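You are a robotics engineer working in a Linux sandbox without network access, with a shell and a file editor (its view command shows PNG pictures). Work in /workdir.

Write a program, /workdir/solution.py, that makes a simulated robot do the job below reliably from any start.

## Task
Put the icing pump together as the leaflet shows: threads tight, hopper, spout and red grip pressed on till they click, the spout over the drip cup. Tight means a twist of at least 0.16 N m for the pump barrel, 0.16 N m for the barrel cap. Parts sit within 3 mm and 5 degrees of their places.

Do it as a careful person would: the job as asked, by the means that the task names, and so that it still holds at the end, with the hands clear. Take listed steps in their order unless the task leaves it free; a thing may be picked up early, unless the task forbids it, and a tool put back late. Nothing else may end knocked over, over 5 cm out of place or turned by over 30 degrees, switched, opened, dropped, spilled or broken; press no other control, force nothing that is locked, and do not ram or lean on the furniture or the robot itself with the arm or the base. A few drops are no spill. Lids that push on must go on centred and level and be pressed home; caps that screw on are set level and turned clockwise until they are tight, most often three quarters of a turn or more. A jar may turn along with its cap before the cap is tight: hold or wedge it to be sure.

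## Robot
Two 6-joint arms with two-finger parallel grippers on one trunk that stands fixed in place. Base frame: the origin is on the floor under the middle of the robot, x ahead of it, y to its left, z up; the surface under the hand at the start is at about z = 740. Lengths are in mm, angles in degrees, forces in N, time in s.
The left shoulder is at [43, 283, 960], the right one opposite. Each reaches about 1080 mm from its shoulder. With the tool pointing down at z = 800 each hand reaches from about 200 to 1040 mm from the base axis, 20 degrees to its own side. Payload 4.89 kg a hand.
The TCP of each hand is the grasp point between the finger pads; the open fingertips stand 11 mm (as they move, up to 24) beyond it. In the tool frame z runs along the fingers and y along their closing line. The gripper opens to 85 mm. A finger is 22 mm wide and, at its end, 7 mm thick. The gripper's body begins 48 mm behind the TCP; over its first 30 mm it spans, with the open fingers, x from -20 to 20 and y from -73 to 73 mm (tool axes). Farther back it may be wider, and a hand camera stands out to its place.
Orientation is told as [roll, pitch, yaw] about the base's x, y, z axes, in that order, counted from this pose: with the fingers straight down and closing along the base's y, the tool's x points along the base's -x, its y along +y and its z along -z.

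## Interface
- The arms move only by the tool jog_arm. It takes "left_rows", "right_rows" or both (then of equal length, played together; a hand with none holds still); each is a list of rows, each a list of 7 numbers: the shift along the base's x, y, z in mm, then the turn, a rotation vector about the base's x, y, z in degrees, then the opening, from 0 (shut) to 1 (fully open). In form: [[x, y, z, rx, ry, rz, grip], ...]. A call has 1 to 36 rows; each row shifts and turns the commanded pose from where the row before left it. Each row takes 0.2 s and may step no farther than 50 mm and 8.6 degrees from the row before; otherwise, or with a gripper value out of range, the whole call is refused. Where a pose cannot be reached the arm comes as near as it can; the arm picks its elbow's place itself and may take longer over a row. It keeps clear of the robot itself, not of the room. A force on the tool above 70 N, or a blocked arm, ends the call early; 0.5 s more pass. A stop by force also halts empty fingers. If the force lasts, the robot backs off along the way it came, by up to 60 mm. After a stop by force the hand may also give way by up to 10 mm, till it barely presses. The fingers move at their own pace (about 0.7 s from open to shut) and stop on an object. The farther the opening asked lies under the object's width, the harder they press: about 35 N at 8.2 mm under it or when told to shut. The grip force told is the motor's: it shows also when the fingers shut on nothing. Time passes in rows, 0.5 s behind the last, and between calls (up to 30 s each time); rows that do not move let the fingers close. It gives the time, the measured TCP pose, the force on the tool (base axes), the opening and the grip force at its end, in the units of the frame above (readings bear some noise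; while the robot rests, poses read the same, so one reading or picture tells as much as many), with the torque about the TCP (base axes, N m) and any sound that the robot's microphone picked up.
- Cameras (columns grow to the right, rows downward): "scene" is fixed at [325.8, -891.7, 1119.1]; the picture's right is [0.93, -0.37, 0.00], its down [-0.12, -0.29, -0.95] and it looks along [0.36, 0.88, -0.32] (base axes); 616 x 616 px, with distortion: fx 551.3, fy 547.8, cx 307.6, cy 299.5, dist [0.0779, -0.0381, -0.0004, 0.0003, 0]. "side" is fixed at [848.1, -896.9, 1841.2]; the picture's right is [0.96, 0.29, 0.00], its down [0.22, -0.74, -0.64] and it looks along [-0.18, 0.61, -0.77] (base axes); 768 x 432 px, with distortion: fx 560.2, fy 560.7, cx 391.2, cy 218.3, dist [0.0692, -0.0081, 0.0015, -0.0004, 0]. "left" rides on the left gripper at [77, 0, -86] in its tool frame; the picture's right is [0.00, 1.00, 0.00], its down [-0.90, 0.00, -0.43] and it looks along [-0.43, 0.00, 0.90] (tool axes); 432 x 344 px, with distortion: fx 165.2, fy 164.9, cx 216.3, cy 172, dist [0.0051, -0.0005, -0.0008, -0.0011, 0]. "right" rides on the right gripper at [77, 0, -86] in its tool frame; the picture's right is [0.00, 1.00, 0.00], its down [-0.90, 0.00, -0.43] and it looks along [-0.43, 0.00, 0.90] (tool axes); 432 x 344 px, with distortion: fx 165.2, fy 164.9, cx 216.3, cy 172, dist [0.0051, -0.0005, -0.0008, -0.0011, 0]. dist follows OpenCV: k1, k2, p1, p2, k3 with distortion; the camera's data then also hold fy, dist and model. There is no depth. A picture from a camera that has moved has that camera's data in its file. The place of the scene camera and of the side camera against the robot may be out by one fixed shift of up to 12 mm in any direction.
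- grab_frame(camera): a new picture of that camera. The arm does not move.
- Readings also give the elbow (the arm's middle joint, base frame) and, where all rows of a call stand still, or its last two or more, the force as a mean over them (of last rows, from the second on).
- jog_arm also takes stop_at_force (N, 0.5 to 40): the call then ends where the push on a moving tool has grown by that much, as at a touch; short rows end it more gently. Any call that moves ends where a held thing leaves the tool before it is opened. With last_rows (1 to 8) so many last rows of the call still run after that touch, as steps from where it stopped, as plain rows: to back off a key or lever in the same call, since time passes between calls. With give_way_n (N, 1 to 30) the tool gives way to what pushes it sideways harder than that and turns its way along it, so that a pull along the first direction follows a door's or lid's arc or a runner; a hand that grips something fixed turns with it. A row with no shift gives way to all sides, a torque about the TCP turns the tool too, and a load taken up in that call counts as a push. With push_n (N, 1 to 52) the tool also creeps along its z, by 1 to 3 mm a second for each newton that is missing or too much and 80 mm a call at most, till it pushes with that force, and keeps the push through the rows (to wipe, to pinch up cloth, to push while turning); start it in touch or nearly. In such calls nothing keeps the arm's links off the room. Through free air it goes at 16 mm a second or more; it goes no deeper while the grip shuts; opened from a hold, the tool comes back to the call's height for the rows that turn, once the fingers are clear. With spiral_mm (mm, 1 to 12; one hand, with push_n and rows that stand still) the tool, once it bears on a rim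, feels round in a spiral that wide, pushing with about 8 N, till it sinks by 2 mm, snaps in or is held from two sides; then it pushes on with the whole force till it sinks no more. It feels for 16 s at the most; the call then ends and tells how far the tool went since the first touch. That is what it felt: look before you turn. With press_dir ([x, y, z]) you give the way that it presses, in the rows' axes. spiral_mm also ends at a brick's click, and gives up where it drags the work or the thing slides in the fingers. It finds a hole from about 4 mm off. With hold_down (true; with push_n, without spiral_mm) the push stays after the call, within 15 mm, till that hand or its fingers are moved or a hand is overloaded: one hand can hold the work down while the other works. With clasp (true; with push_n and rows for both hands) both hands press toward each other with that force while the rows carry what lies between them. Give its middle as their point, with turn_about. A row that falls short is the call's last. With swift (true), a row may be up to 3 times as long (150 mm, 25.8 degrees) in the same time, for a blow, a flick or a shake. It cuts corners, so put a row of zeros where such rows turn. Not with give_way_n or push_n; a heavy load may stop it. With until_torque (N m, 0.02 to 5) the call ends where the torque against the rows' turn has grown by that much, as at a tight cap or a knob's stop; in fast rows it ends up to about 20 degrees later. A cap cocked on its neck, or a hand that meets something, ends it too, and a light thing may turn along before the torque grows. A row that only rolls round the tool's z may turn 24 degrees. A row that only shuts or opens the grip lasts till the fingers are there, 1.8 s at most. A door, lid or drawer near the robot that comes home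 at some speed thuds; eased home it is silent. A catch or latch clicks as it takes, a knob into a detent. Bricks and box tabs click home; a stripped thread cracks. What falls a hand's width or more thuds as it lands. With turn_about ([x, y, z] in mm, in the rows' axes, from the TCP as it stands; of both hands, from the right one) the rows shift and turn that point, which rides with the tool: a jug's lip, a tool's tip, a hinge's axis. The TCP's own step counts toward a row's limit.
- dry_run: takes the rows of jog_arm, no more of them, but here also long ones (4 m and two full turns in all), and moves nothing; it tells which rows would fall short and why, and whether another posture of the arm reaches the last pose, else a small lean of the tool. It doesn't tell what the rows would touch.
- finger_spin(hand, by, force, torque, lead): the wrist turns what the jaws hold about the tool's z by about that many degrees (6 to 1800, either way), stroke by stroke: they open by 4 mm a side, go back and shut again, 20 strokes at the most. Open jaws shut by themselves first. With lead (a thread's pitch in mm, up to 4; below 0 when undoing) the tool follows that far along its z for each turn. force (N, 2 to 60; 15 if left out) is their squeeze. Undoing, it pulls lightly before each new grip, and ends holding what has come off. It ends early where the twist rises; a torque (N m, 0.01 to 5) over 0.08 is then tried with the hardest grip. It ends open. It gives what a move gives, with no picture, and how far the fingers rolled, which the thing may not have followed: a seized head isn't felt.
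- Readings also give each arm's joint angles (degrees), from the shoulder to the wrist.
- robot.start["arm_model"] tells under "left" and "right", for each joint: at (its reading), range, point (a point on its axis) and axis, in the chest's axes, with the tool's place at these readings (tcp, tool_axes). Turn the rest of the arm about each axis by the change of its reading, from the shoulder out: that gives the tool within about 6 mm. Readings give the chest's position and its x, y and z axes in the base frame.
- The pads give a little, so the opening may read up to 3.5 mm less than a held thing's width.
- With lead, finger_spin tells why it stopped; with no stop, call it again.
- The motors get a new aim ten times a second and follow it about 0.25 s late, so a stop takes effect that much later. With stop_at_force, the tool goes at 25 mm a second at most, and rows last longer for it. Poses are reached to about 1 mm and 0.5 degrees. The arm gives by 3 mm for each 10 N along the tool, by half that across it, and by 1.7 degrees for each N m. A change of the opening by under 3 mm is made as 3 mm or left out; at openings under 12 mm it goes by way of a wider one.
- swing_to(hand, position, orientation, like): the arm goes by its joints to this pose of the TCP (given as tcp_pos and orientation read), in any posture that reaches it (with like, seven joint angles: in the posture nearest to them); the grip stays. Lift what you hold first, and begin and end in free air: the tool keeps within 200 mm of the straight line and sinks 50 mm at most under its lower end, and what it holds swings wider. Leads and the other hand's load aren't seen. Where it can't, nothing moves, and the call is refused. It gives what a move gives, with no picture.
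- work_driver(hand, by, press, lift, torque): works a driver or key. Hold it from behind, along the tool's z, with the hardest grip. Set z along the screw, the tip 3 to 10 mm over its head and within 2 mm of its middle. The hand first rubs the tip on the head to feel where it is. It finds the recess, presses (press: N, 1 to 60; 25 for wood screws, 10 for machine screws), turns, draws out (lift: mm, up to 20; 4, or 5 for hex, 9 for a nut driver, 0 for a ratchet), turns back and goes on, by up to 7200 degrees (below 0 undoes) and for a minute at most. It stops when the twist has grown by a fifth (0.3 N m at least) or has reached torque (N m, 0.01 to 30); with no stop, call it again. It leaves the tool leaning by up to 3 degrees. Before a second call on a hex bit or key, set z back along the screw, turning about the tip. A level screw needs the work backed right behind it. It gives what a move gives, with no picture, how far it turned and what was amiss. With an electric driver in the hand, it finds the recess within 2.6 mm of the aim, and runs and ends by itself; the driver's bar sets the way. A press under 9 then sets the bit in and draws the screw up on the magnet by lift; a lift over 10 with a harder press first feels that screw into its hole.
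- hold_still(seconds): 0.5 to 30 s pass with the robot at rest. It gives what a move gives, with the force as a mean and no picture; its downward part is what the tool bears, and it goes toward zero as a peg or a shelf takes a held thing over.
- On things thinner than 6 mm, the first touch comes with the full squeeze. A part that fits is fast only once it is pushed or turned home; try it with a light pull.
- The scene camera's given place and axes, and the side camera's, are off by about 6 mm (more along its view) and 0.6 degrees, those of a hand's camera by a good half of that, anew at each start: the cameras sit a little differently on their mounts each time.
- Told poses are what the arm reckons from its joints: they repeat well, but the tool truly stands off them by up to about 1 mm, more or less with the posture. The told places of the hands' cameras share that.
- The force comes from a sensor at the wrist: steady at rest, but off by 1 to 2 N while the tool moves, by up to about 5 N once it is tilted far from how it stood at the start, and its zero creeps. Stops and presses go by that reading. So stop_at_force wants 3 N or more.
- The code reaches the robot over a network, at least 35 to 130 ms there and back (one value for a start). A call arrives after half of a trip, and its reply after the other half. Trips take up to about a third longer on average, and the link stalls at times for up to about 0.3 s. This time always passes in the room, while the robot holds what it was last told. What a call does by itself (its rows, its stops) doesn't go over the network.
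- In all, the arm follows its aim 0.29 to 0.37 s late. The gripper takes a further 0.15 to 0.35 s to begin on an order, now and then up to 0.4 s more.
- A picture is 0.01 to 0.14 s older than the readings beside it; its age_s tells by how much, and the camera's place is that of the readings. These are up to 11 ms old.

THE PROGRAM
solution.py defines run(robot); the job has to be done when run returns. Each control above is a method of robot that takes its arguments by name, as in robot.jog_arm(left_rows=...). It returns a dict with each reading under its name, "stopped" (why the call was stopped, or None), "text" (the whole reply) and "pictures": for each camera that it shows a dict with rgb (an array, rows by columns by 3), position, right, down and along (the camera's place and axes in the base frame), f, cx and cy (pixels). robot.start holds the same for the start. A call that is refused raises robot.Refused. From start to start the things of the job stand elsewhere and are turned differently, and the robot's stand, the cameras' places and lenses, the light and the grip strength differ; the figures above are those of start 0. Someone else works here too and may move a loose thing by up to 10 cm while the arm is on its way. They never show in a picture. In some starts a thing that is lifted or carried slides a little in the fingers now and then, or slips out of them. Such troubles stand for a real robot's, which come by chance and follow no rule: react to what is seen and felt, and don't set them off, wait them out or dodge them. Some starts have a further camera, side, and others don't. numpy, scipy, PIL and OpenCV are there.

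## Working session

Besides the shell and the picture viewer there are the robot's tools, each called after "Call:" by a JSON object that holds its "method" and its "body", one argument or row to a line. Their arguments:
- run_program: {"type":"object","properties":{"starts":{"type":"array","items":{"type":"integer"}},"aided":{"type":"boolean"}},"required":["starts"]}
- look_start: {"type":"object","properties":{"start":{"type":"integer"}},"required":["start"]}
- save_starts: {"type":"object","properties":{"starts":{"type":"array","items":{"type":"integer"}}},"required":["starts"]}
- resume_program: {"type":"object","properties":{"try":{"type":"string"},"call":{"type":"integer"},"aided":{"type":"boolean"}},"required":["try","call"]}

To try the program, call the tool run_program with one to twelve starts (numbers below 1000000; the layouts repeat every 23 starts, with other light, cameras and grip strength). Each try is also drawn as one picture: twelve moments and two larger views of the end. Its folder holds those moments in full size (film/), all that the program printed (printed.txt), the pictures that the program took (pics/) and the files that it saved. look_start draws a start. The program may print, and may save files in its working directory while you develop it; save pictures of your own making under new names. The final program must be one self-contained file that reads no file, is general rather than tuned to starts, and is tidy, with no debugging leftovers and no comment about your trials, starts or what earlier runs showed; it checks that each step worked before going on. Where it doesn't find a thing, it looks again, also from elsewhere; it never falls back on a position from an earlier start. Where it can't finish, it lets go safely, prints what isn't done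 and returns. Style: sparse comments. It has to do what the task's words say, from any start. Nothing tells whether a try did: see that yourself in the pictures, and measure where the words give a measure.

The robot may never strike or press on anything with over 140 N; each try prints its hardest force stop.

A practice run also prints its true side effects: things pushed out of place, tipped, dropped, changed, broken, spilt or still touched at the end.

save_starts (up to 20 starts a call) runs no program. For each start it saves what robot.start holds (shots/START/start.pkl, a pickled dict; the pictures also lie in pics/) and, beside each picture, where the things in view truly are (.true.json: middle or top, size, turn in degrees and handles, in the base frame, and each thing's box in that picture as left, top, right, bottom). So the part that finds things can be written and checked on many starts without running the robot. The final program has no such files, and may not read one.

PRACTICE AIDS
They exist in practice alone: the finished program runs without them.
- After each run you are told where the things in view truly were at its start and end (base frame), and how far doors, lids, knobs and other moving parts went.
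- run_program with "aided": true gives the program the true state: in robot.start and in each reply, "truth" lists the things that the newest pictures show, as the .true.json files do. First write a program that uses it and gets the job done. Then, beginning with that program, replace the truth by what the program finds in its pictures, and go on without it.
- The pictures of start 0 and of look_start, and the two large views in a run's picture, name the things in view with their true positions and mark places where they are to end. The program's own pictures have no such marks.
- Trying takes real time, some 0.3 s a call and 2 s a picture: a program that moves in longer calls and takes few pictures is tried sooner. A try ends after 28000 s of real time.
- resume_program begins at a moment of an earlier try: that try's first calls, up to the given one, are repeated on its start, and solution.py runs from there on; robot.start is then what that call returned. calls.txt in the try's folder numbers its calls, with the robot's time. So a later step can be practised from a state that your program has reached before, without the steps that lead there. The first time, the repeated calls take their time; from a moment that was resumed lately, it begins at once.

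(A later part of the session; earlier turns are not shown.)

View /workdir/tmp/a.png

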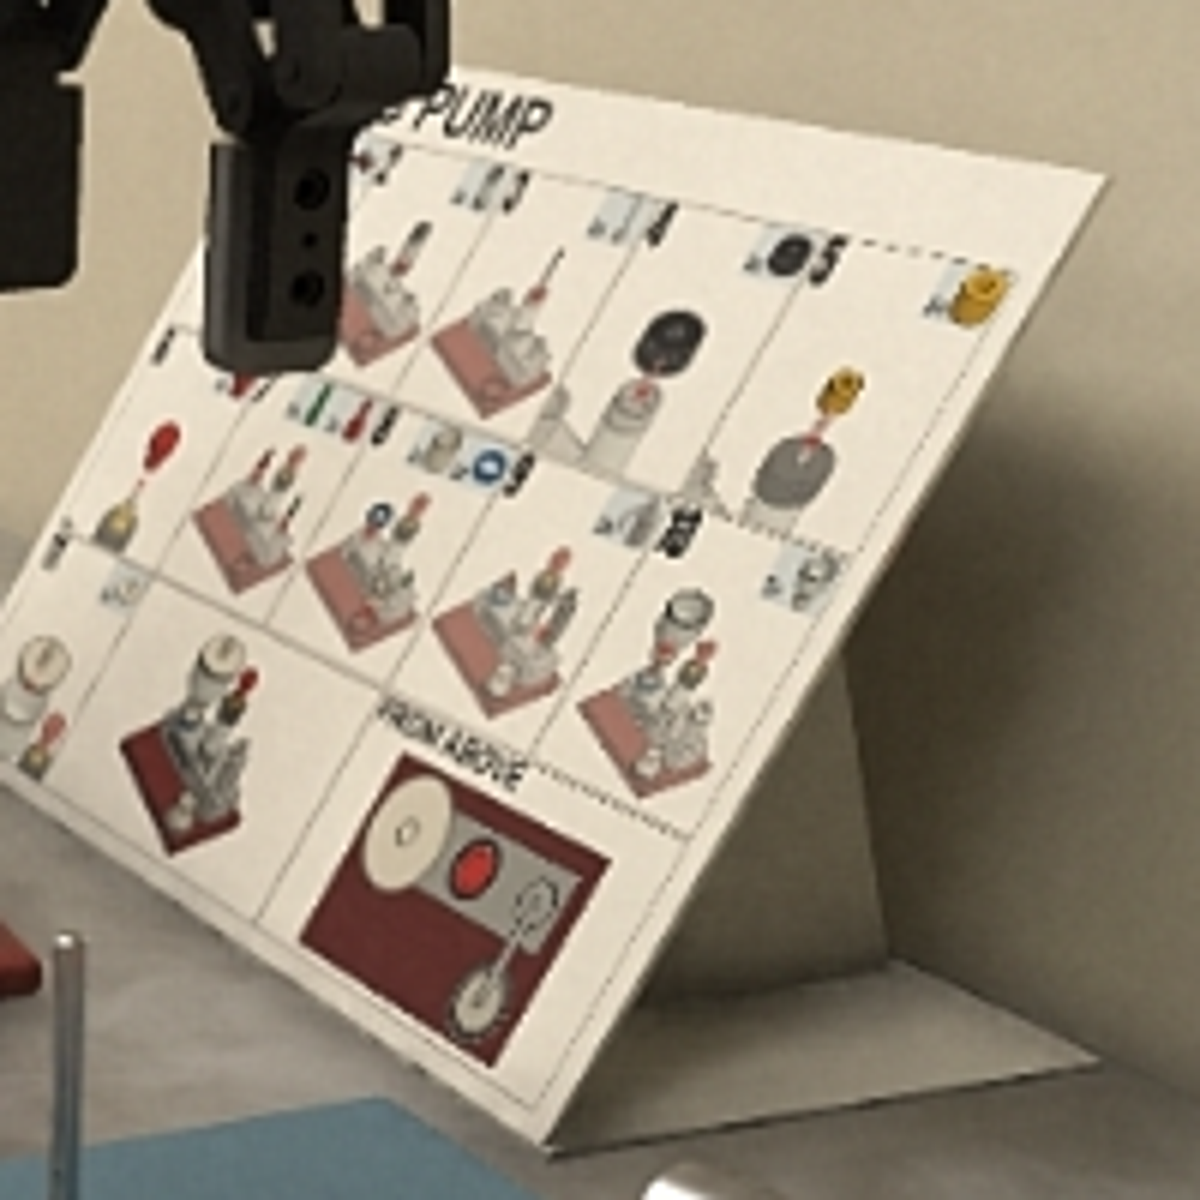

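View /workdir/tmp/b.png

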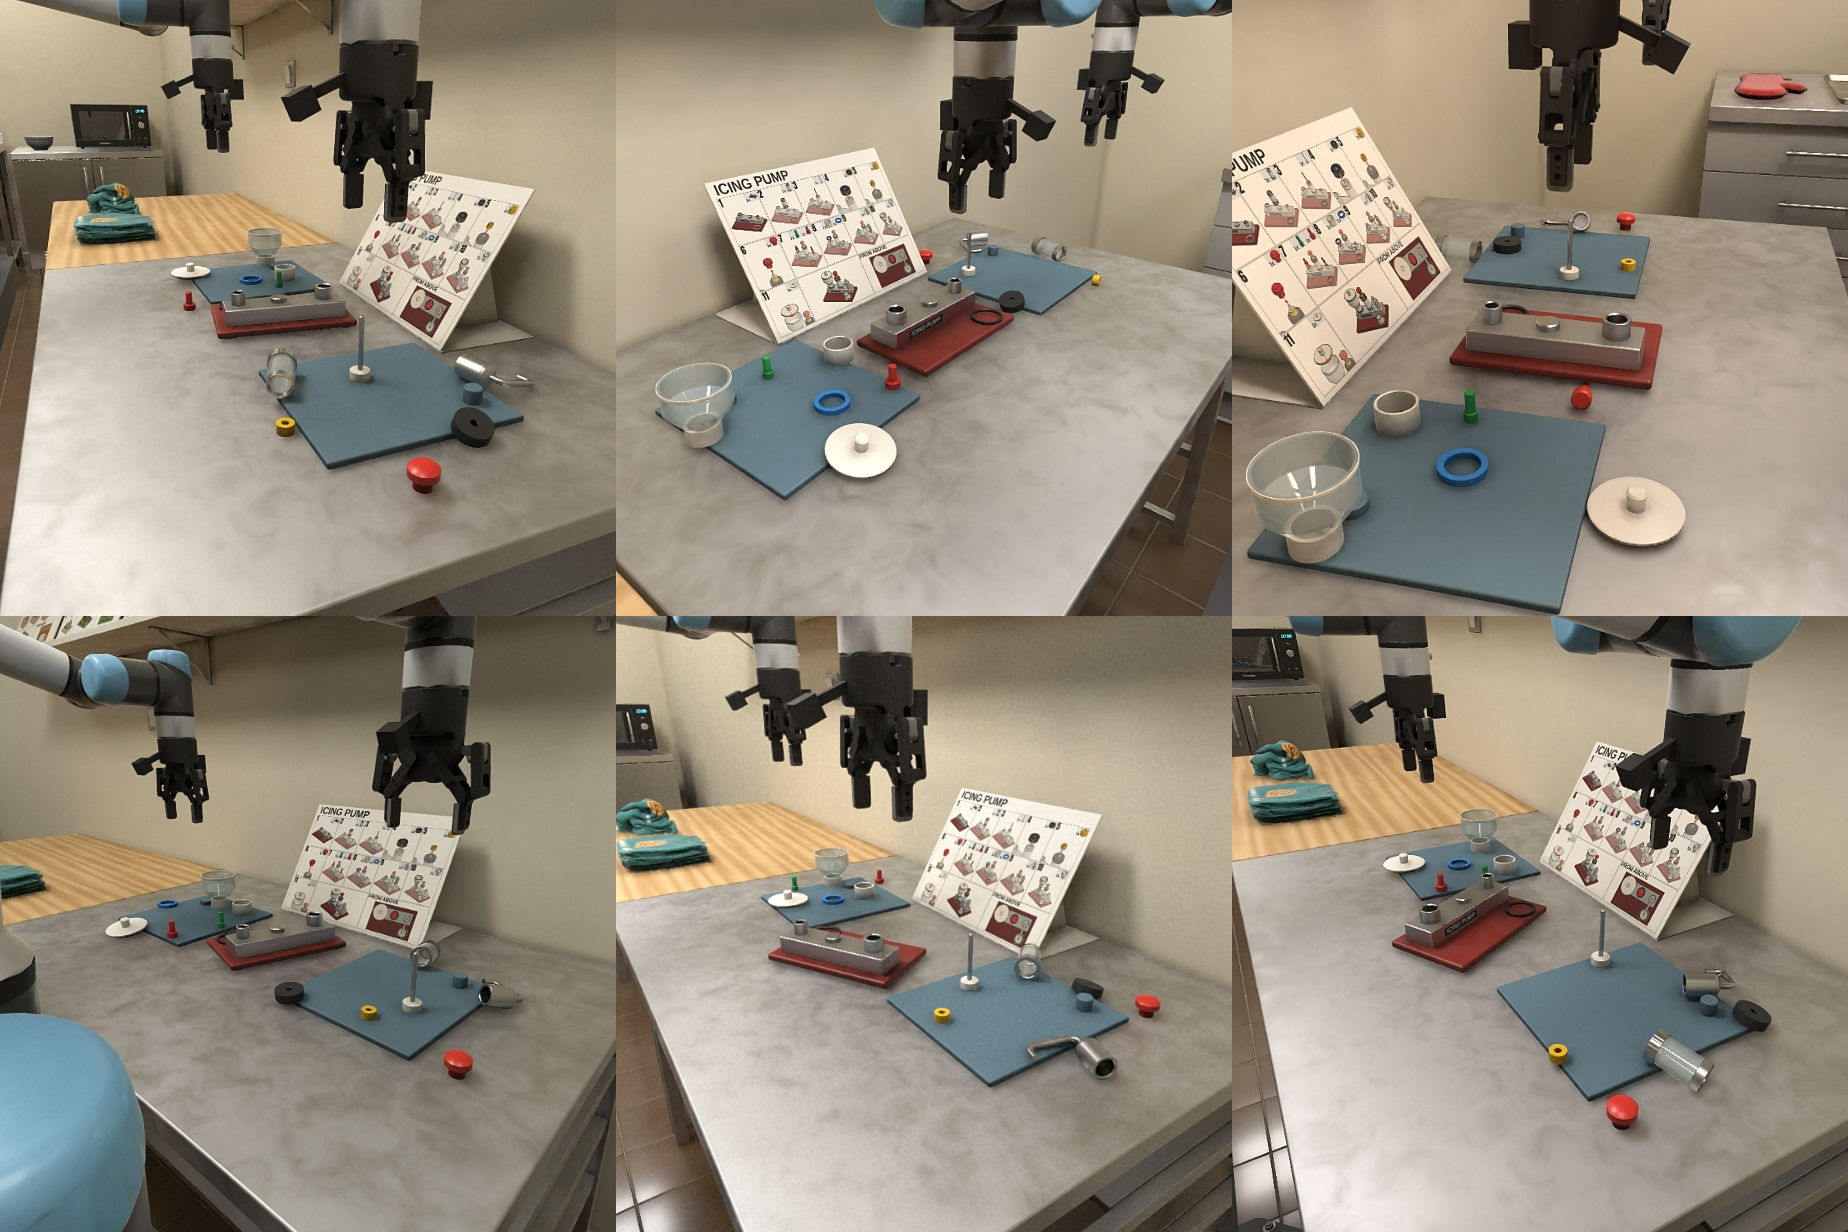

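```bash
cd /workdir; for n in "pump base" "barrel board" "hopper board" "pump barrel" spout "barrel cap" "stroke collar" "plunger grip" piston "inlet valve" "outlet valve" "gasket ring" "drip cup" "hopper  " "hopper lid"; do echo "== $n"; grep "  $n" tmp/truth.txt | sed 's/\.0//g' | awk '{printf "%d:%s\n", NR-1, substr($0,18)}' | sed -E 's/\] \[[0-9, ]*\]/]/; s/ //g; s/\]/] /' | tr '\n' '|' ; echo; done | head -0
python3 -c "
import json,glob
D={}
for s in range(23):
    d={}
    for f in glob.glob(f'shots/{s}/pics/*.true.json'):
        for t in json.load(open(f))['things']: d[t['name']]=t
    D[s]=d
names=sorted(set(n for d in D.values() for n in d))
for n in names:
    print('==',n, set(tuple(D[s][n]['size']) for s in D if n in D[s]))
    print(' | '.join('%d: %d,%d,%d y%d t%d'%(s,*D[s][n]['centre'],D[s][n]['yaw'],D[s][n]['tilt']) for s in D if n in D[s]))
"
```

```text
== barrel board {(260.0, 280.0, 32.0)}
0: 675,-280,756 y-90 t0 | 1: 725,-330,756 y-90 t0 | 2: 726,-227,756 y-89 t0 | 3: 695,-207,756 y-92 t0 | 4: 725,-230,756 y-90 t0 | 5: 675,-280,756 y-90 t0 | 6: 717,-229,756 y-90 t0 | 7: 675,-280,756 y-90 t0 | 8: 725,-380,756 y-90 t0 | 9: 678,-142,756 y-89 t0 | 10: 725,-230,756 y-90 t0 | 11: 675,-330,756 y-90 t0 | 12: 675,-330,756 y-90 t0 | 13: 691,-341,756 y-88 t0 | 14: 725,-230,756 y-90 t0 | 15: 666,-300,756 y-84 t0 | 16: 675,-280,756 y-86 t0 | 17: 677,-291,756 y-88 t0 | 18: 725,-230,756 y-90 t0 | 19: 727,-293,756 y-98 t0 | 20: 725,-330,756 y-90 t0 | 21: 754,-391,756 y-86 t0 | 22: 675,-280,756 y-90 t0
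== barrel cap {(50.0, 50.0, 16.0)}
0: 727,-416,756 y110 t21 | 1: 646,-193,756 y80 t20 | 2: 828,-232,758 y117 t0 | 3: 560,-94,758 y115 t4 | 4: 874,-271,756 y-110 t19 | 5: 817,-395,755 y-80 t17 | 6: 891,-318,748 y151 t0 | 7: 777,-197,758 y47 t0 | 8: 635,-300,758 y-90 t0 | 9: 529,47,748 y79 t0 | 10: 563,-331,753 y108 t13 | 11: 518,-245,754 y101 t14 | 12: 573,-212,758 y83 t0 | 13: 859,-372,748 y105 t0 | 14: 600,-97,755 y-146 t18 | 15: 750,-462,748 y-103 t0 | 16: 519,-381,753 y-7 t13 | 17: 513,-189,753 y-54 t13 | 18: 546,-97,748 y105 t0 | 19: 628,-166,758 y-26 t0 | 20: 631,-279,758 y-94 t0 | 21: 873,-370,758 y-127 t0 | 22: 668,-438,748 y71 t0
== drip cup {(49.0, 49.0, 30.0)}
0: 739,289,765 y168 t0 | 1: 762,166,765 y-13 t0 | 2: 797,311,765 y-89 t0 | 3: 797,307,765 y-90 t0 | 4: 793,358,765 y168 t0 | 5: 742,246,765 y-4 t0 | 6: 777,349,765 y-90 t0 | 7: 758,298,765 y-174 t0 | 8: 772,178,765 y5 t0 | 9: 754,369,765 y-92 t0 | 10: 803,353,765 y168 t0 | 11: 683,178,765 y-39 t0 | 12: 727,229,765 y-75 t0 | 13: 716,265,765 y3 t0 | 14: 787,275,765 y101 t0 | 15: 747,236,765 y31 t0 | 16: 760,265,765 y-90 t0 | 17: 686,218,765 y169 t0 | 18: 787,262,765 y79 t0 | 19: 851,300,765 y-88 t0 | 20: 789,220,765 y147 t0 | 21: 824,122,765 y21 t0 | 22: 708,251,765 y170 t0
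== gasket ring {(52.0, 52.0, 9.0)}
0: 659,299,754 y-21 t0 | 1: 676,262,754 y26 t0 | 2: 701,370,754 y-89 t0 | 3: 708,504,754 y27 t0 | 4: 714,370,754 y-90 t0 | 5: 665,325,754 y-90 t0 | 6: 686,364,754 y-135 t0 | 7: 670,316,754 y-91 t0 | 8: 691,252,754 y-125 t0 | 9: 628,331,754 y-50 t0 | 10: 683,371,754 y-175 t0 | 11: 665,275,754 y-90 t0 | 12: 624,266,754 y-156 t0 | 13: 722,189,754 y-61 t0 | 14: 697,358,754 y-160 t0 | 15: 650,235,754 y52 t0 | 16: 624,309,754 y85 t0 | 17: 641,366,754 y99 t0 | 18: 673,362,754 y43 t0 | 19: 747,292,754 y-50 t0 | 20: 715,275,754 y-90 t0 | 21: 730,118,754 y-51 t0 | 22: 630,299,754 y176 t0
== hopper {(88.0, 88.0, 88.0)}
0: 738,432,794 y-167 t0 | 1: 757,416,794 y-47 t0 | 2: 793,495,794 y-134 t0 | 3: 796,395,794 y-8 t0 | 4: 772,492,794 y-87 t0 | 5: 750,400,794 y-90 t0 | 6: 786,515,794 y40 t0 | 7: 687,445,794 y-41 t0 | 8: 796,274,794 y-90 t0 | 9: 669,561,794 y19 t0 | 10: 807,519,794 y41 t0 | 11: 757,291,794 y-100 t0 | 12: 724,398,794 y52 t0 | 13: 664,366,794 y13 t0 | 14: 725,512,794 y3 t0 | 15: 622,378,794 y80 t0 | 16: 710,439,794 y83 t0 | 17: 720,458,794 y96 t0 | 18: 671,489,794 y82 t0 | 19: 836,435,794 y-88 t0 | 20: 800,350,794 y-90 t0 | 21: 762,337,794 y36 t0 | 22: 739,431,794 y111 t0
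== hopper board {(260.0, 280.0, 22.0)}
0: 678,325,751 y-89 t0 | 1: 730,293,751 y-89 t0 | 2: 711,385,751 y-89 t0 | 3: 713,382,751 y-90 t0 | 4: 724,385,751 y-90 t0 | 5: 675,340,751 y-90 t0 | 6: 725,390,751 y-90 t0 | 7: 680,330,751 y-91 t0 | 8: 721,214,751 y-90 t0 | 9: 671,447,751 y-92 t0 | 10: 722,396,751 y-92 t0 | 11: 675,290,751 y-90 t0 | 12: 675,290,751 y-90 t0 | 13: 635,284,751 y-86 t0 | 14: 715,385,751 y-87 t0 | 15: 675,340,751 y-90 t0 | 16: 675,340,751 y-90 t0 | 17: 677,336,751 y-92 t0 | 18: 725,390,751 y-90 t0 | 20: 725,290,751 y-90 t0 | 21: 775,240,751 y-90 t0 | 22: 669,327,751 y-87 t0
== hopper lid {(92.0, 92.0, 30.0)}
0: 540,406,765 y24 t0 | 1: 569,311,761 y8 t10 | 2: 524,382,755 y-6 t0 | 3: 545,419,761 y113 t9 | 4: 621,422,765 y-95 t0 | 5: 555,383,765 y163 t0 | 6: 623,480,765 y2 t0 | 7: 529,361,763 y-121 t13 | 8: 545,292,760 y154 t8 | 9: 502,463,761 y8 t9 | 10: 559,405,761 y-43 t10 | 11: 516,323,762 y149 t11 | 12: 569,379,765 y74 t0 | 13: 543,290,765 y98 t0 | 14: 562,380,762 y-122 t12 | 15: 495,337,756 y-12 t2 | 16: 525,416,763 y90 t13 | 17: 490,363,755 y178 t0 | 18: 537,404,755 y115 t0 | 19: 587,388,760 y82 t8 | 20: 609,315,765 y-3 t0 | 21: 622,239,763 y64 t12 | 22: 491,385,760 y-3 t8
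== inlet valve {(24.0, 24.0, 38.0)}
0: 495,190,759 y120 t0 | 1: 638,172,769 y166 t0 | 2: 609,202,750 y39 t103 | 3: 587,296,769 y27 t0 | 4: 894,460,759 y-128 t0 | 5: 584,223,769 y21 t0 | 6: 878,484,759 y-135 t0 | 7: 494,206,759 y-31 t0 | 8: 885,195,759 y59 t0 | 9: 477,376,750 y-95 t103 | 10: 533,228,759 y66 t0 | 11: 548,203,769 y26 t0 | 12: 545,164,769 y-68 t0 | 13: 796,244,759 y-56 t0 | 14: 575,483,769 y86 t0 | 15: 503,203,759 y65 t0 | 16: 520,287,759 y-67 t0 | 17: 569,444,769 y175 t0 | 18: 535,275,750 y-95 t103 | 19: 840,522,759 y36 t0 | 20: 612,144,759 y-151 t0 | 21: 932,214,759 y81 t0 | 22: 860,308,750 y141 t103
== outlet valve {(16.0, 16.0, 38.0)}
0: 705,233,769 y-131 t0 | 1: 807,273,769 y98 t0 | 2: 722,284,769 y-53 t0 | 3: 699,265,769 y81 t0 | 4: 669,500,769 y140 t0 | 5: 681,215,769 y29 t0 | 6: 756,298,769 y-20 t0 | 7: 714,235,769 y126 t0 | 8: 707,176,769 y47 t0 | 9: 742,458,769 y-11 t0 | 10: 713,457,769 y14 t0 | 11: 633,380,769 y-148 t0 | 12: 616,196,769 y93 t0 | 13: 630,168,769 y-104 t0 | 14: 717,267,769 y-73 t0 | 15: 738,323,769 y147 t0 | 16: 706,240,769 y-153 t0 | 17: 619,223,769 y-142 t0 | 18: 658,273,769 y-96 t0 | 19: 837,351,769 y24 t0 | 20: 648,239,769 y-124 t0 | 21: 714,212,769 y-143 t0 | 22: 700,306,769 y170 t0
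== piston {(30.0, 30.0, 100.0)}
0: 665,-238,800 y37 t0 | 1: 802,-268,800 y35 t0 | 2: 696,-136,800 y-167 t0 | 3: 663,-268,800 y49 t0 | 4: 719,-151,800 y55 t0 | 5: 713,-174,800 y-170 t0 | 6: 644,-255,800 y154 t0 | 7: 729,-343,800 y114 t0 | 8: 651,-444,800 y-78 t0 | 9: 604,-136,800 y-121 t0 | 10: 685,-309,800 y-98 t0 | 11: 613,-257,800 y162 t0 | 12: 674,-354,800 y87 t0 | 13: 688,-255,800 y101 t0 | 14: 791,-232,800 y-26 t0 | 15: 745,-347,800 y-107 t0 | 16: 703,-218,800 y-45 t0 | 17: 672,-284,800 y-166 t0 | 18: 726,-283,800 y-5 t0 | 19: 770,-189,800 y-84 t0 | 20: 729,-292,800 y-156 t0 | 21: 735,-285,800 y-74 t0 | 22: 600,-276,800 y57 t0
== plunger grip {(36.0, 36.0, 30.0)}
0: 618,-473,755 y-81 t0 | 1: 936,-281,755 y75 t0 | 2: 643,-415,755 y41 t0 | 3: 571,-392,755 y-107 t0 | 4: 905,-360,755 y64 t0 | 5: 552,-452,755 y67 t0 | 6: 815,-250,765 y130 t0 | 7: 526,-480,755 y-110 t0 | 8: 725,-611,755 y-43 t0 | 9: 741,-322,755 y173 t0 | 10: 657,-434,755 y121 t0 | 11: 798,-279,765 y90 t0 | 12: 781,-358,765 y159 t0 | 13: 583,-452,765 y-106 t0 | 14: 548,-369,755 y104 t0 | 15: 921,-260,755 y47 t0 | 16: 791,-279,765 y63 t0 | 17: 554,-420,765 y-10 t0 | 18: 656,-429,755 y9 t0 | 19: 888,-392,755 y-100 t0 | 20: 672,-525,755 y68 t180 | 21: 994,-376,755 y-64 t0 | 22: 577,-396,765 y-19 t0
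== pump barrel {(45.0, 45.0, 75.0)}
0: 549,-217,771 y-31 t92 | 1: 723,-493,762 y-114 t92 | 2: 902,-184,761 y-97 t92 | 3: 838,-190,769 y61 t78 | 4: 843,-164,771 y115 t93 | 5: 656,-426,767 y-61 t102 | 6: 811,-173,772 y-78 t92 | 7: 837,-426,766 y-108 t84 | 8: 553,-251,761 y141 t92 | 9: 605,-322,762 y-68 t92 | 10: 756,-390,762 y18 t92 | 11: 832,-421,767 y-16 t102 | 12: 848,-436,762 y-100 t92 | 13: 850,-271,764 y7 t87 | 14: 683,-385,761 y-72 t92 | 15: 846,-257,761 y30 t92 | 16: 805,-379,770 y87 t93 | 17: 765,-212,787 y-88 t0 | 18: 816,-197,772 y166 t92 | 19: 894,-281,762 y89 t92 | 20: 590,-492,762 y-47 t92 | 21: 933,-516,761 y-18 t92 | 22: 827,-234,767 y-58 t82
== pump base {(260.0, 160.0, 74.0)}
0: 648,61,777 y172 t0 | 1: 694,-16,777 y-92 t0 | 2: 662,87,777 y0 t0 | 3: 714,98,777 y161 t0 | 4: 608,81,777 y119 t0 | 5: 582,46,777 y29 t0 | 6: 613,56,777 y171 t0 | 7: 606,17,777 y-76 t0 | 8: 635,-59,777 y15 t0 | 9: 540,179,777 y-1 t0 | 10: 590,80,777 y167 t0 | 11: 640,-23,777 y25 t0 | 12: 704,-13,777 y69 t0 | 13: 533,-22,777 y-83 t0 | 14: 626,54,777 y-176 t0 | 15: 612,26,777 y-103 t0 | 16: 613,11,777 y29 t0 | 17: 602,25,777 y46 t0 | 18: 723,71,777 y-79 t0 | 19: 692,44,777 y-110 t0 | 20: 619,-40,777 y-19 t0 | 21: 732,-64,777 y9 t0 | 22: 553,25,777 y-155 t0
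== pump leaflet {(420.0, 193.0, 265.0)}
7: 945,27,873 y-91 t0 | 10: 990,116,873 y-92 t0 | 12: 935,-20,873 y-90 t0 | 13: 941,-23,873 y-88 t0 | 14: 989,91,873 y-91 t0 | 16: 941,36,873 y-91 t0 | 17: 935,30,873 y-90 t0
== spout {(36.0, 101.0, 79.0)}
0: 850,-316,758 y11 t90 | 1: 889,-426,757 y147 t90 | 2: 756,-378,758 y-80 t114 | 3: 807,-340,755 y-18 t104 | 4: 704,-380,757 y161 t90 | 5: 824,-301,758 y58 t90 | 6: 725,-357,757 y90 t90 | 7: 680,-428,758 y-122 t87 | 8: 604,-521,758 y-124 t89 | 9: 863,-245,752 y-85 t90 | 10: 924,-312,752 y16 t90 | 11: 697,-454,757 y106 t90 | 12: 734,-471,760 y-119 t75 | 13: 687,-487,758 y-33 t92 | 14: 882,-300,757 y163 t90 | 15: 825,-412,758 y-51 t88 | 16: 625,-462,752 y-143 t90 | 17: 819,-307,757 y-149 t90 | 18: 914,-341,752 y-66 t90 | 19: 825,-423,757 y86 t90 | 20: 906,-308,757 y-16 t110 | 21: 863,-573,752 y-76 t90 | 22: 813,-345,789 y46 t0
== stroke collar {(24.0, 24.0, 14.0)}
0: 519,-317,747 y-147 t0 | 1: 565,-407,751 y98 t90 | 2: 608,-195,757 y145 t0 | 3: 597,-231,757 y0 t0 | 4: 621,-207,757 y-166 t0 | 5: 537,-335,757 y2 t0 | 6: 559,-275,751 y98 t90 | 7: 546,-296,757 y113 t0 | 8: 570,-403,747 y154 t0 | 9: 511,-142,747 y69 t0 | 10: 633,-230,757 y-90 t0 | 11: 520,-363,747 y-67 t0 | 12: 519,-302,751 y-95 t90 | 13: 525,-280,747 y40 t0 | 14: 633,-230,757 y-90 t0 | 15: 511,-343,751 y-83 t90 | 16: 512,-263,751 y86 t90 | 17: 518,-331,751 y85 t90 | 18: 618,-290,757 y-106 t0 | 19: 633,-338,757 y-32 t0 | 20: 564,-299,747 y-155 t0 | 21: 596,-419,751 y-94 t90 | 22: 514,-320,747 y30 t0
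```

Call:
{"method": "look_start", "body": {
  "start": 1
}}

```text
time_s: 0.0
left_tcp_pos: [553.6, 84.3, 1044.4]
left_orientation: [-0.1, 0.0, 0.0]
left_force: [0.0, 0.0, 0.0]
left_ft_torque: [0.0, 0.0, 0.0]
left_width: 85.3
left_grip_force: 0.0
left_joint angles: [21.2, 13.5, 0.0, 89.3, 102.8, 89.9, 21.2]
left_elbow: [150.0, 378.0, 1373.0]
right_tcp_pos: [592.2, -394.2, 1052.4]
right_orientation: [0.0, 0.0, 0.0]
right_force: [0.0, 0.0, 0.0]
right_ft_torque: [0.0, 0.0, 0.0]
right_width: 85.3
right_grip_force: 0.0
right_joint angles: [-11.8, 4.6, 0.0, 98.6, 103.2, 90.0, -11.8]
right_elbow: [94.9, -420.0, 1384.1]
chest position: [-0.2, -0.1, 960.0]
chest axes: [[1.0, 0.0, 0.0], [0.0, 1.0, 0.0], [0.0, 0.0, 1.0]]
pictures: runs/003_start1/pics/000_scene.png, runs/003_start1/pics/000_right.png, runs/003_start1/pics/000_left.png, runs/003_start1/pics/000_side.png
```

View /workdir/runs/003_start1/pics/000_scene.png

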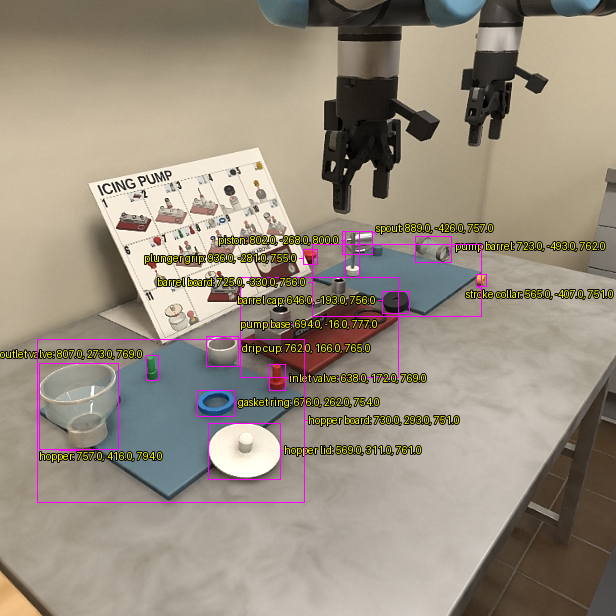

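```bash
mkdir -p /workdir/dev; cd /workdir; cat > dev/base0.py <<'EOF'
import numpy as np, cv2, pickle, time
from scipy.spatial.transform import Rotation as Rot
R0 = np.diag([-1.0, 1.0, -1.0])
def rpy(o): return Rot.from_euler('xyz', o, degrees=True).as_matrix() @ R0
def rv(v): return Rot.from_rotvec(v, degrees=True).as_matrix()
CAM = np.array([77., 0, -86])
class Bot:
    def __init__(s, robot):
        s.r = robot; s.last = robot.start; s.grip = {'left': 1.0, 'right': 1.0}
    def pos(s, h): return np.array(s.last[h + '_tcp_pos'], float)
    def rot(s, h): return rpy(s.last[h + '_orientation'])
    def jog(s, **k):
        s.last = s.r.jog_arm(**k)
        if s.last['stopped']: print('STOPPED', s.last['stopped'])
        return s.last
    def move(s, h, p, R=None, g=None, step=40, ang=8, **k):
        if g is not None: s.grip[h] = g
        d = np.array(p, float) - s.pos(h)
        w = Rot.from_matrix(R @ s.rot(h).T).as_rotvec(degrees=True) if R is not None else np.zeros(3)
        n = int(max(1, np.ceil(np.linalg.norm(d) / step), np.ceil(np.linalg.norm(w) / ang)))
        rows = [[*(d / n), *(w / n), s.grip[h]]] * n
        rows = [[float(x) for x in r] for r in rows]
        for i in range(0, n, 36):
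            s.jog(**{h + '_rows': rows[i:i + 36]}, **k)
        return s.last
    def pic(s, c):
        return s.r.grab_frame(camera=c)['pictures'][c]
EOF
cat dev/base0.py > solution.py; cat >> solution.py <<'EOF'
def run(robot):
    b = Bot(robot)
    print([k for k in robot.start])
    L = np.array([945., 27, 873])
    n = np.array([-0.82, 0, 0.57]); up = np.array([0.57, 0, 0.82])
    pics = []
    for h, ys in (('left', (150, 70, 0)), ('right', (-150, -70))):
        R = rpy([0, -50, 0])
        home = b.pos(h)
        for y in ys:
            for u in (90, 10, -70):
                tgt = L + up * u + np.array([0, y, 0])
                p = tgt + n * 150 - R @ CAM
                r = b.move(h, p, R)
                print(h, p.round(), b.pos(h), r[h + '_orientation'], list(r['pictures']))
                pics.append(b.pic(h))
        b.move(h, [550, 300 if h == 'left' else -300, 1050], R0)
    print(b.last['text'])
    pickle.dump(pics, open('leaf.pkl', 'wb'))
EOF
```

```text
(no output)
```

Call:
{"method": "run_program", "body": {
  "starts": [7]
}}

```text
start 7: the program ran to its end; ended at 32 s after 32 calls; force stops 0; side effects: none; picture: runs/004_start7/film.png
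truly, at the start (base frame, mm): pump base middle [606.0, 17.0, 777.0], turned -76.0 degrees; inlet valve middle [494.0, 206.0, 759.0], turned -31.0 degrees; outlet valve middle [714.0, 235.0, 769.0], turned 126.0 degrees; gasket ring middle [670.0, 316.0, 754.0], turned -91.0 degrees; hopper lid middle [529.0, 361.0, 763.0], turned -121.0 degrees; drip cup middle [758.0, 298.0, 765.0], turned -174.0 degrees; piston middle [729.0, -343.0, 800.0], turned 114.0 degrees; stroke collar middle [546.0, -296.0, 757.0], turned 113.0 degrees; hopper middle [687.0, 445.0, 794.0], turned -41.0 degrees; pump barrel middle [837.0, -426.0, 766.0], turned -108.0 degrees; barrel cap middle [777.0, -197.0, 758.0], turned 47.0 degrees; plunger grip middle [526.0, -480.0, 755.0], turned -110.0 degrees; spout middle [680.0, -428.0, 758.0], turned -122.0 degrees; hopper board middle [680.0, 330.0, 751.0], turned -91.0 degrees; barrel board middle [675.0, -280.0, 756.0], turned -90.0 degrees; pump leaflet middle [945.0, 27.0, 873.0], turned -91.0 degrees
truly, at the end (base frame, mm): pump base middle [606.0, 17.0, 777.0], turned -76.0 degrees; inlet valve middle [494.0, 206.0, 759.0], turned -31.0 degrees; outlet valve middle [714.0, 235.0, 769.0], turned 126.0 degrees; gasket ring middle [670.0, 316.0, 754.0], turned -91.0 degrees; hopper lid middle [529.0, 361.0, 763.0], turned -121.0 degrees; drip cup middle [758.0, 298.0, 765.0], turned -174.0 degrees; piston middle [729.0, -343.0, 800.0], turned 114.0 degrees; stroke collar middle [546.0, -296.0, 757.0], turned 113.0 degrees; hopper middle [687.0, 445.0, 794.0], turned -41.0 degrees; pump barrel middle [837.0, -426.0, 766.0], turned -108.0 degrees; barrel cap middle [777.0, -197.0, 758.0], turned 47.0 degrees; plunger grip middle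 [526.0, -480.0, 755.0], turned -110.0 degrees; spout middle [680.0, -428.0, 758.0], turned -122.0 degrees; barrel board middle [675.0, -280.0, 756.0], turned -90.0 degrees; hopper board middle [680.0, 330.0, 751.0], turned -91.0 degrees
['stopped', 'text', 'time_s', 'left_tcp_pos', 'left_orientation', 'left_force', 'left_ft_torque', 'left_width', 'left_grip_force', 'left_joint angles', 'left_elbow', 'right_tcp_pos', 'right_orientation', 'right_force', 'right_ft_torque', 'right_width', 'right_grip_force', 'right_joint angles', 'right_elbow', 'chest position', 'chest axes', 'pictures', 'arm_model']
left [ 989.  177. 1036.] [ 988.4  178.2 1035.7] [0.0, -49.9, -0.1] []
left [943. 177. 970.] [943.3 177.  970.1] [-0.2, -50.3, -0.1] []
left [897. 177. 905.] [897.2 176.1 905. ] [0.2, -50.0, 0.2] []
left [ 989.   97. 1036.] [ 988.    97.3 1036.5] [-0.2, -49.9, 0.1] []
left [943.  97. 970.] [943.5  96.8 970.3] [-0.3, -50.2, 0.1] []
left [897.  97. 905.] [898.   97.3 904.8] [0.2, -49.8, -0.2] []
left [ 989.   27. 1036.] [ 988.5   26.6 1036. ] [0.1, -49.9, 0.1] []
left [943.  27. 970.] [943.2  27.8 970.8] [0.0, -50.2, 0.2] []
left [897.  27. 905.] [897.5  26.7 904.6] [0.0, -50.1, 0.1] []
right [ 989. -123. 1036.] [ 988.7 -123.2 1036.4] [0.1, -49.9, -0.2] []
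right [ 943. -123.  970.] [ 943.2 -123.1  970.3] [0.1, -50.2, -0.2] []
right [ 897. -123.  905.] [ 897.5 -123.3  905.4] [0.2, -50.2, 0.2] []
right [ 989.  -43. 1036.] [ 988.   -42.2 1035.3] [-0.5, -49.5, 0.2] []
right [943. -43. 970.] [943.8 -43.1 970.7] [0.3, -50.3, -0.1] []
right [897. -43. 905.] [897.7 -42.8 905. ] [-0.2, -50.0, 0.3] []
time_s: 32.1
left_tcp_pos: [549.4, 300.0, 1049.6]
left_orientation: [-0.3, 0.1, -0.5]
left_force: [0.6, 0.3, 0.1]
left_ft_torque: [-0.06, 0.08, 0.0]
left_width: 85.1
left_grip_force: 0.1
left_joint angles: [-1.8, 0.7, 0.0, 103.1, 103.7, 89.7, -2.3]
left_elbow: [65.1, 413.2, 1385.1]
right_tcp_pos: [549.5, -300.1, 1049.7]
right_orientation: [-0.1, -0.3, -0.1]
right_force: [0.7, -0.3, -0.6]
right_ft_torque: [0.05, 0.12, -0.01]
right_width: 85.1
right_grip_force: 0.0
right_joint angles: [-1.6, 0.5, 0.0, 103.3, 104.2, 90.1, -1.6]
right_elbow: [63.9, -413.0, 1385.1]
right joints allow a turn about the tool's z of: [170.0, -170.0]
chest position: [0.1, 0.1, 960.0]
chest axes: [[1.0, -0.0001, 0.0], [0.0001, 1.0, 0.0], [0.0, 0.0, 1.0]]
```

```bash
cd /workdir; ls runs/004_start7 runs/004_start7/pics | head -60; cat runs/004_start7/calls.txt | head -5; cat > dev/mont.py <<'EOF'
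import sys
from PIL import Image, ImageDraw
import os
def mont(files, out, cols=3, scale=1.0, crop=None):
    ims=[Image.open(f).convert('RGB') for f in files]
    if crop: ims=[i.crop(crop) for i in ims]
    ims=[i.resize((int(i.width*scale),int(i.height*scale)),Image.BICUBIC) for i in ims]
    w=max(i.width for i in ims); h=max(i.height for i in ims)
    rows=(len(ims)+cols-1)//cols
    W=Image.new('RGB',(w*cols,h*rows))
    for k,i in enumerate(ims):
        ImageDraw.Draw(i).text((2,2),os.path.basename(files[k]),fill=(255,0,255))
        W.paste(i,(w*(k%cols),h*(k//cols)))
    W.save(out)
if __name__=='__main__':
    out=sys.argv[1]; cols=int(sys.argv[2]); scale=float(sys.argv[3]); fs=sys.argv[4:]; crop=None
    if fs[0].startswith('crop='): crop=tuple(map(int,fs[0][5:].split(','))); fs=fs[1:]
    mont(fs,out,cols,scale,crop)
EOF
```

```text
runs/004_start7:
calls.txt
film
film.png
leaf.pkl
pics
printed.txt
solution.py

runs/004_start7/pics:
000_left.json
000_left.png
000_right.json
000_right.png
000_scene.json
000_scene.png
000_side.json
000_side.png
002_left.json
002_left.png
004_left.json
004_left.png
007_left.json
007_left.png
009_left.json
009_left.png
011_left.json
011_left.png
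013_left.json
013_left.png
016_left.json
016_left.png
018_left.json
018_left.png
020_left.json
020_left.png
024_right.json
024_right.png
026_right.json
026_right.png
029_right.json
029_right.png
031_right.json
031_right.png
033_right.json
033_right.png
036_right.json
036_right.png
1 2.9 s jog_arm
2 3.0 s grab_frame
3 4.3 s jog_arm
4 4.4 s grab_frame
5 5.6 s jog_arm
```

```bash
cd /workdir; cat > dev/rect.py <<'EOF'
import pickle, numpy as np, cv2
pics=pickle.load(open('runs/004_start7/leaf.pkl','rb'))
def proj(p,X):
    d=X-p['position']; z=d@p['along']; x=d@p['right']/z; y=d@p['down']/z
    k1,k2,p1,p2,k3=p['dist']; r2=x*x+y*y; f=1+k1*r2+k2*r2*r2
    xd=x*f+2*p1*x*y+p2*(r2+2*x*x); yd=y*f+p1*(r2+2*y*y)+2*p2*x*y
    return p['cx']+p['f']*xd,p['cy']+p['fy']*yd
EOF
python3 dev/mont.py tmp/a.png 3 1.3 runs/004_start7/pics/0{02,04,07,16,18,20,24,26,29}*.png
```

```text
(no output)
```

View /workdir/tmp/a.png

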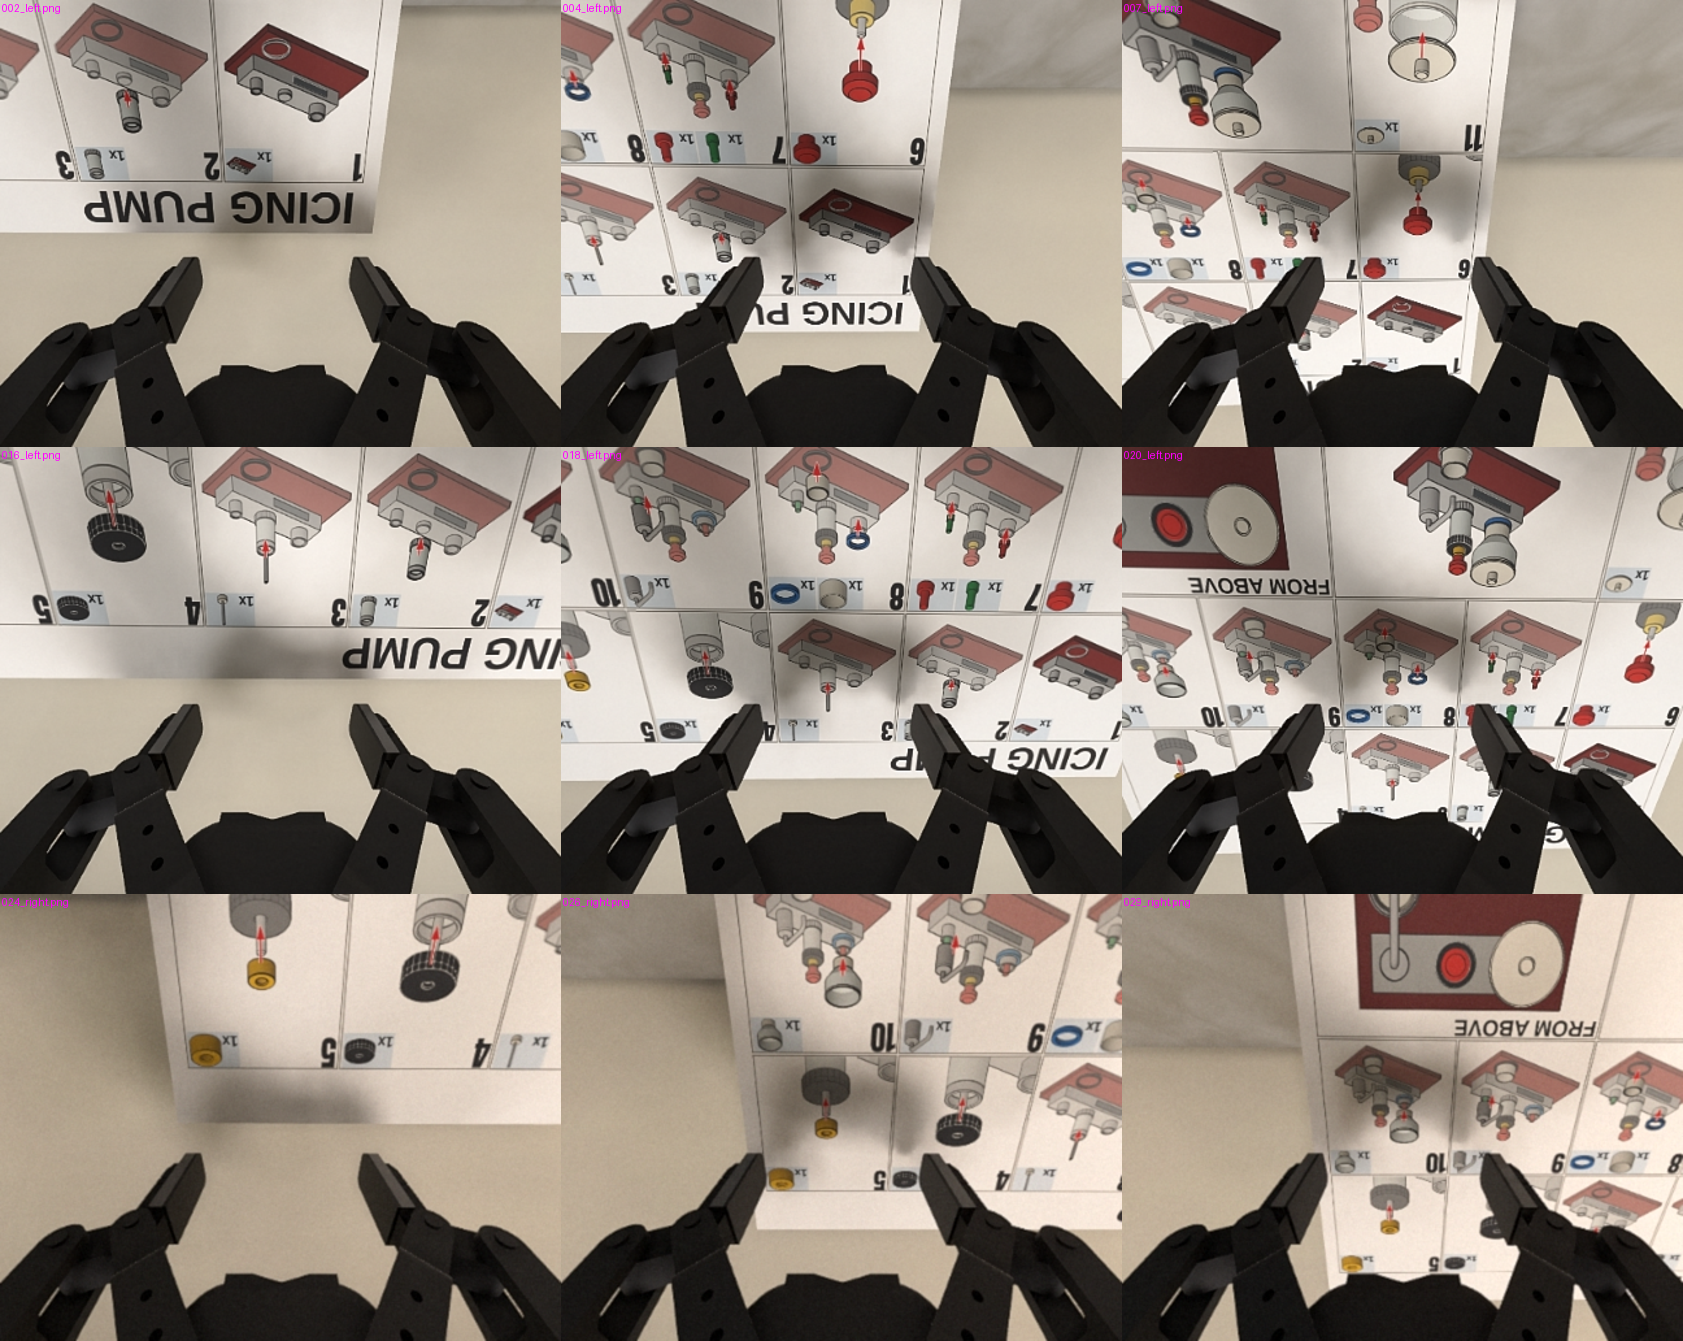

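```bash
cd /workdir; python3 -c "
from PIL import Image
P='runs/004_start7/pics/'
L=[('002_left',(30,0,180,140)),('011_left',(130,0,280,140)),('018_left',(250,0,400,140)),('018_left',(130,0,280,140)),('018_left',(10,0,160,140)),('020_left',(190,0,340,140)),('033_right',(60,0,210,140)),('016_left',(20,0,170,140)),('004_left',(20,0,170,140))]
W=Image.new('RGB',(600*3,560*3))
for k,(f,c) in enumerate(L):
    W.paste(Image.open(P+f+'.png').crop(c).rotate(180).resize((600,560),Image.LANCZOS),(600*(k%3),560*(k//3)))
W.save('tmp/a.png')
"
```

```text
(no output)
```

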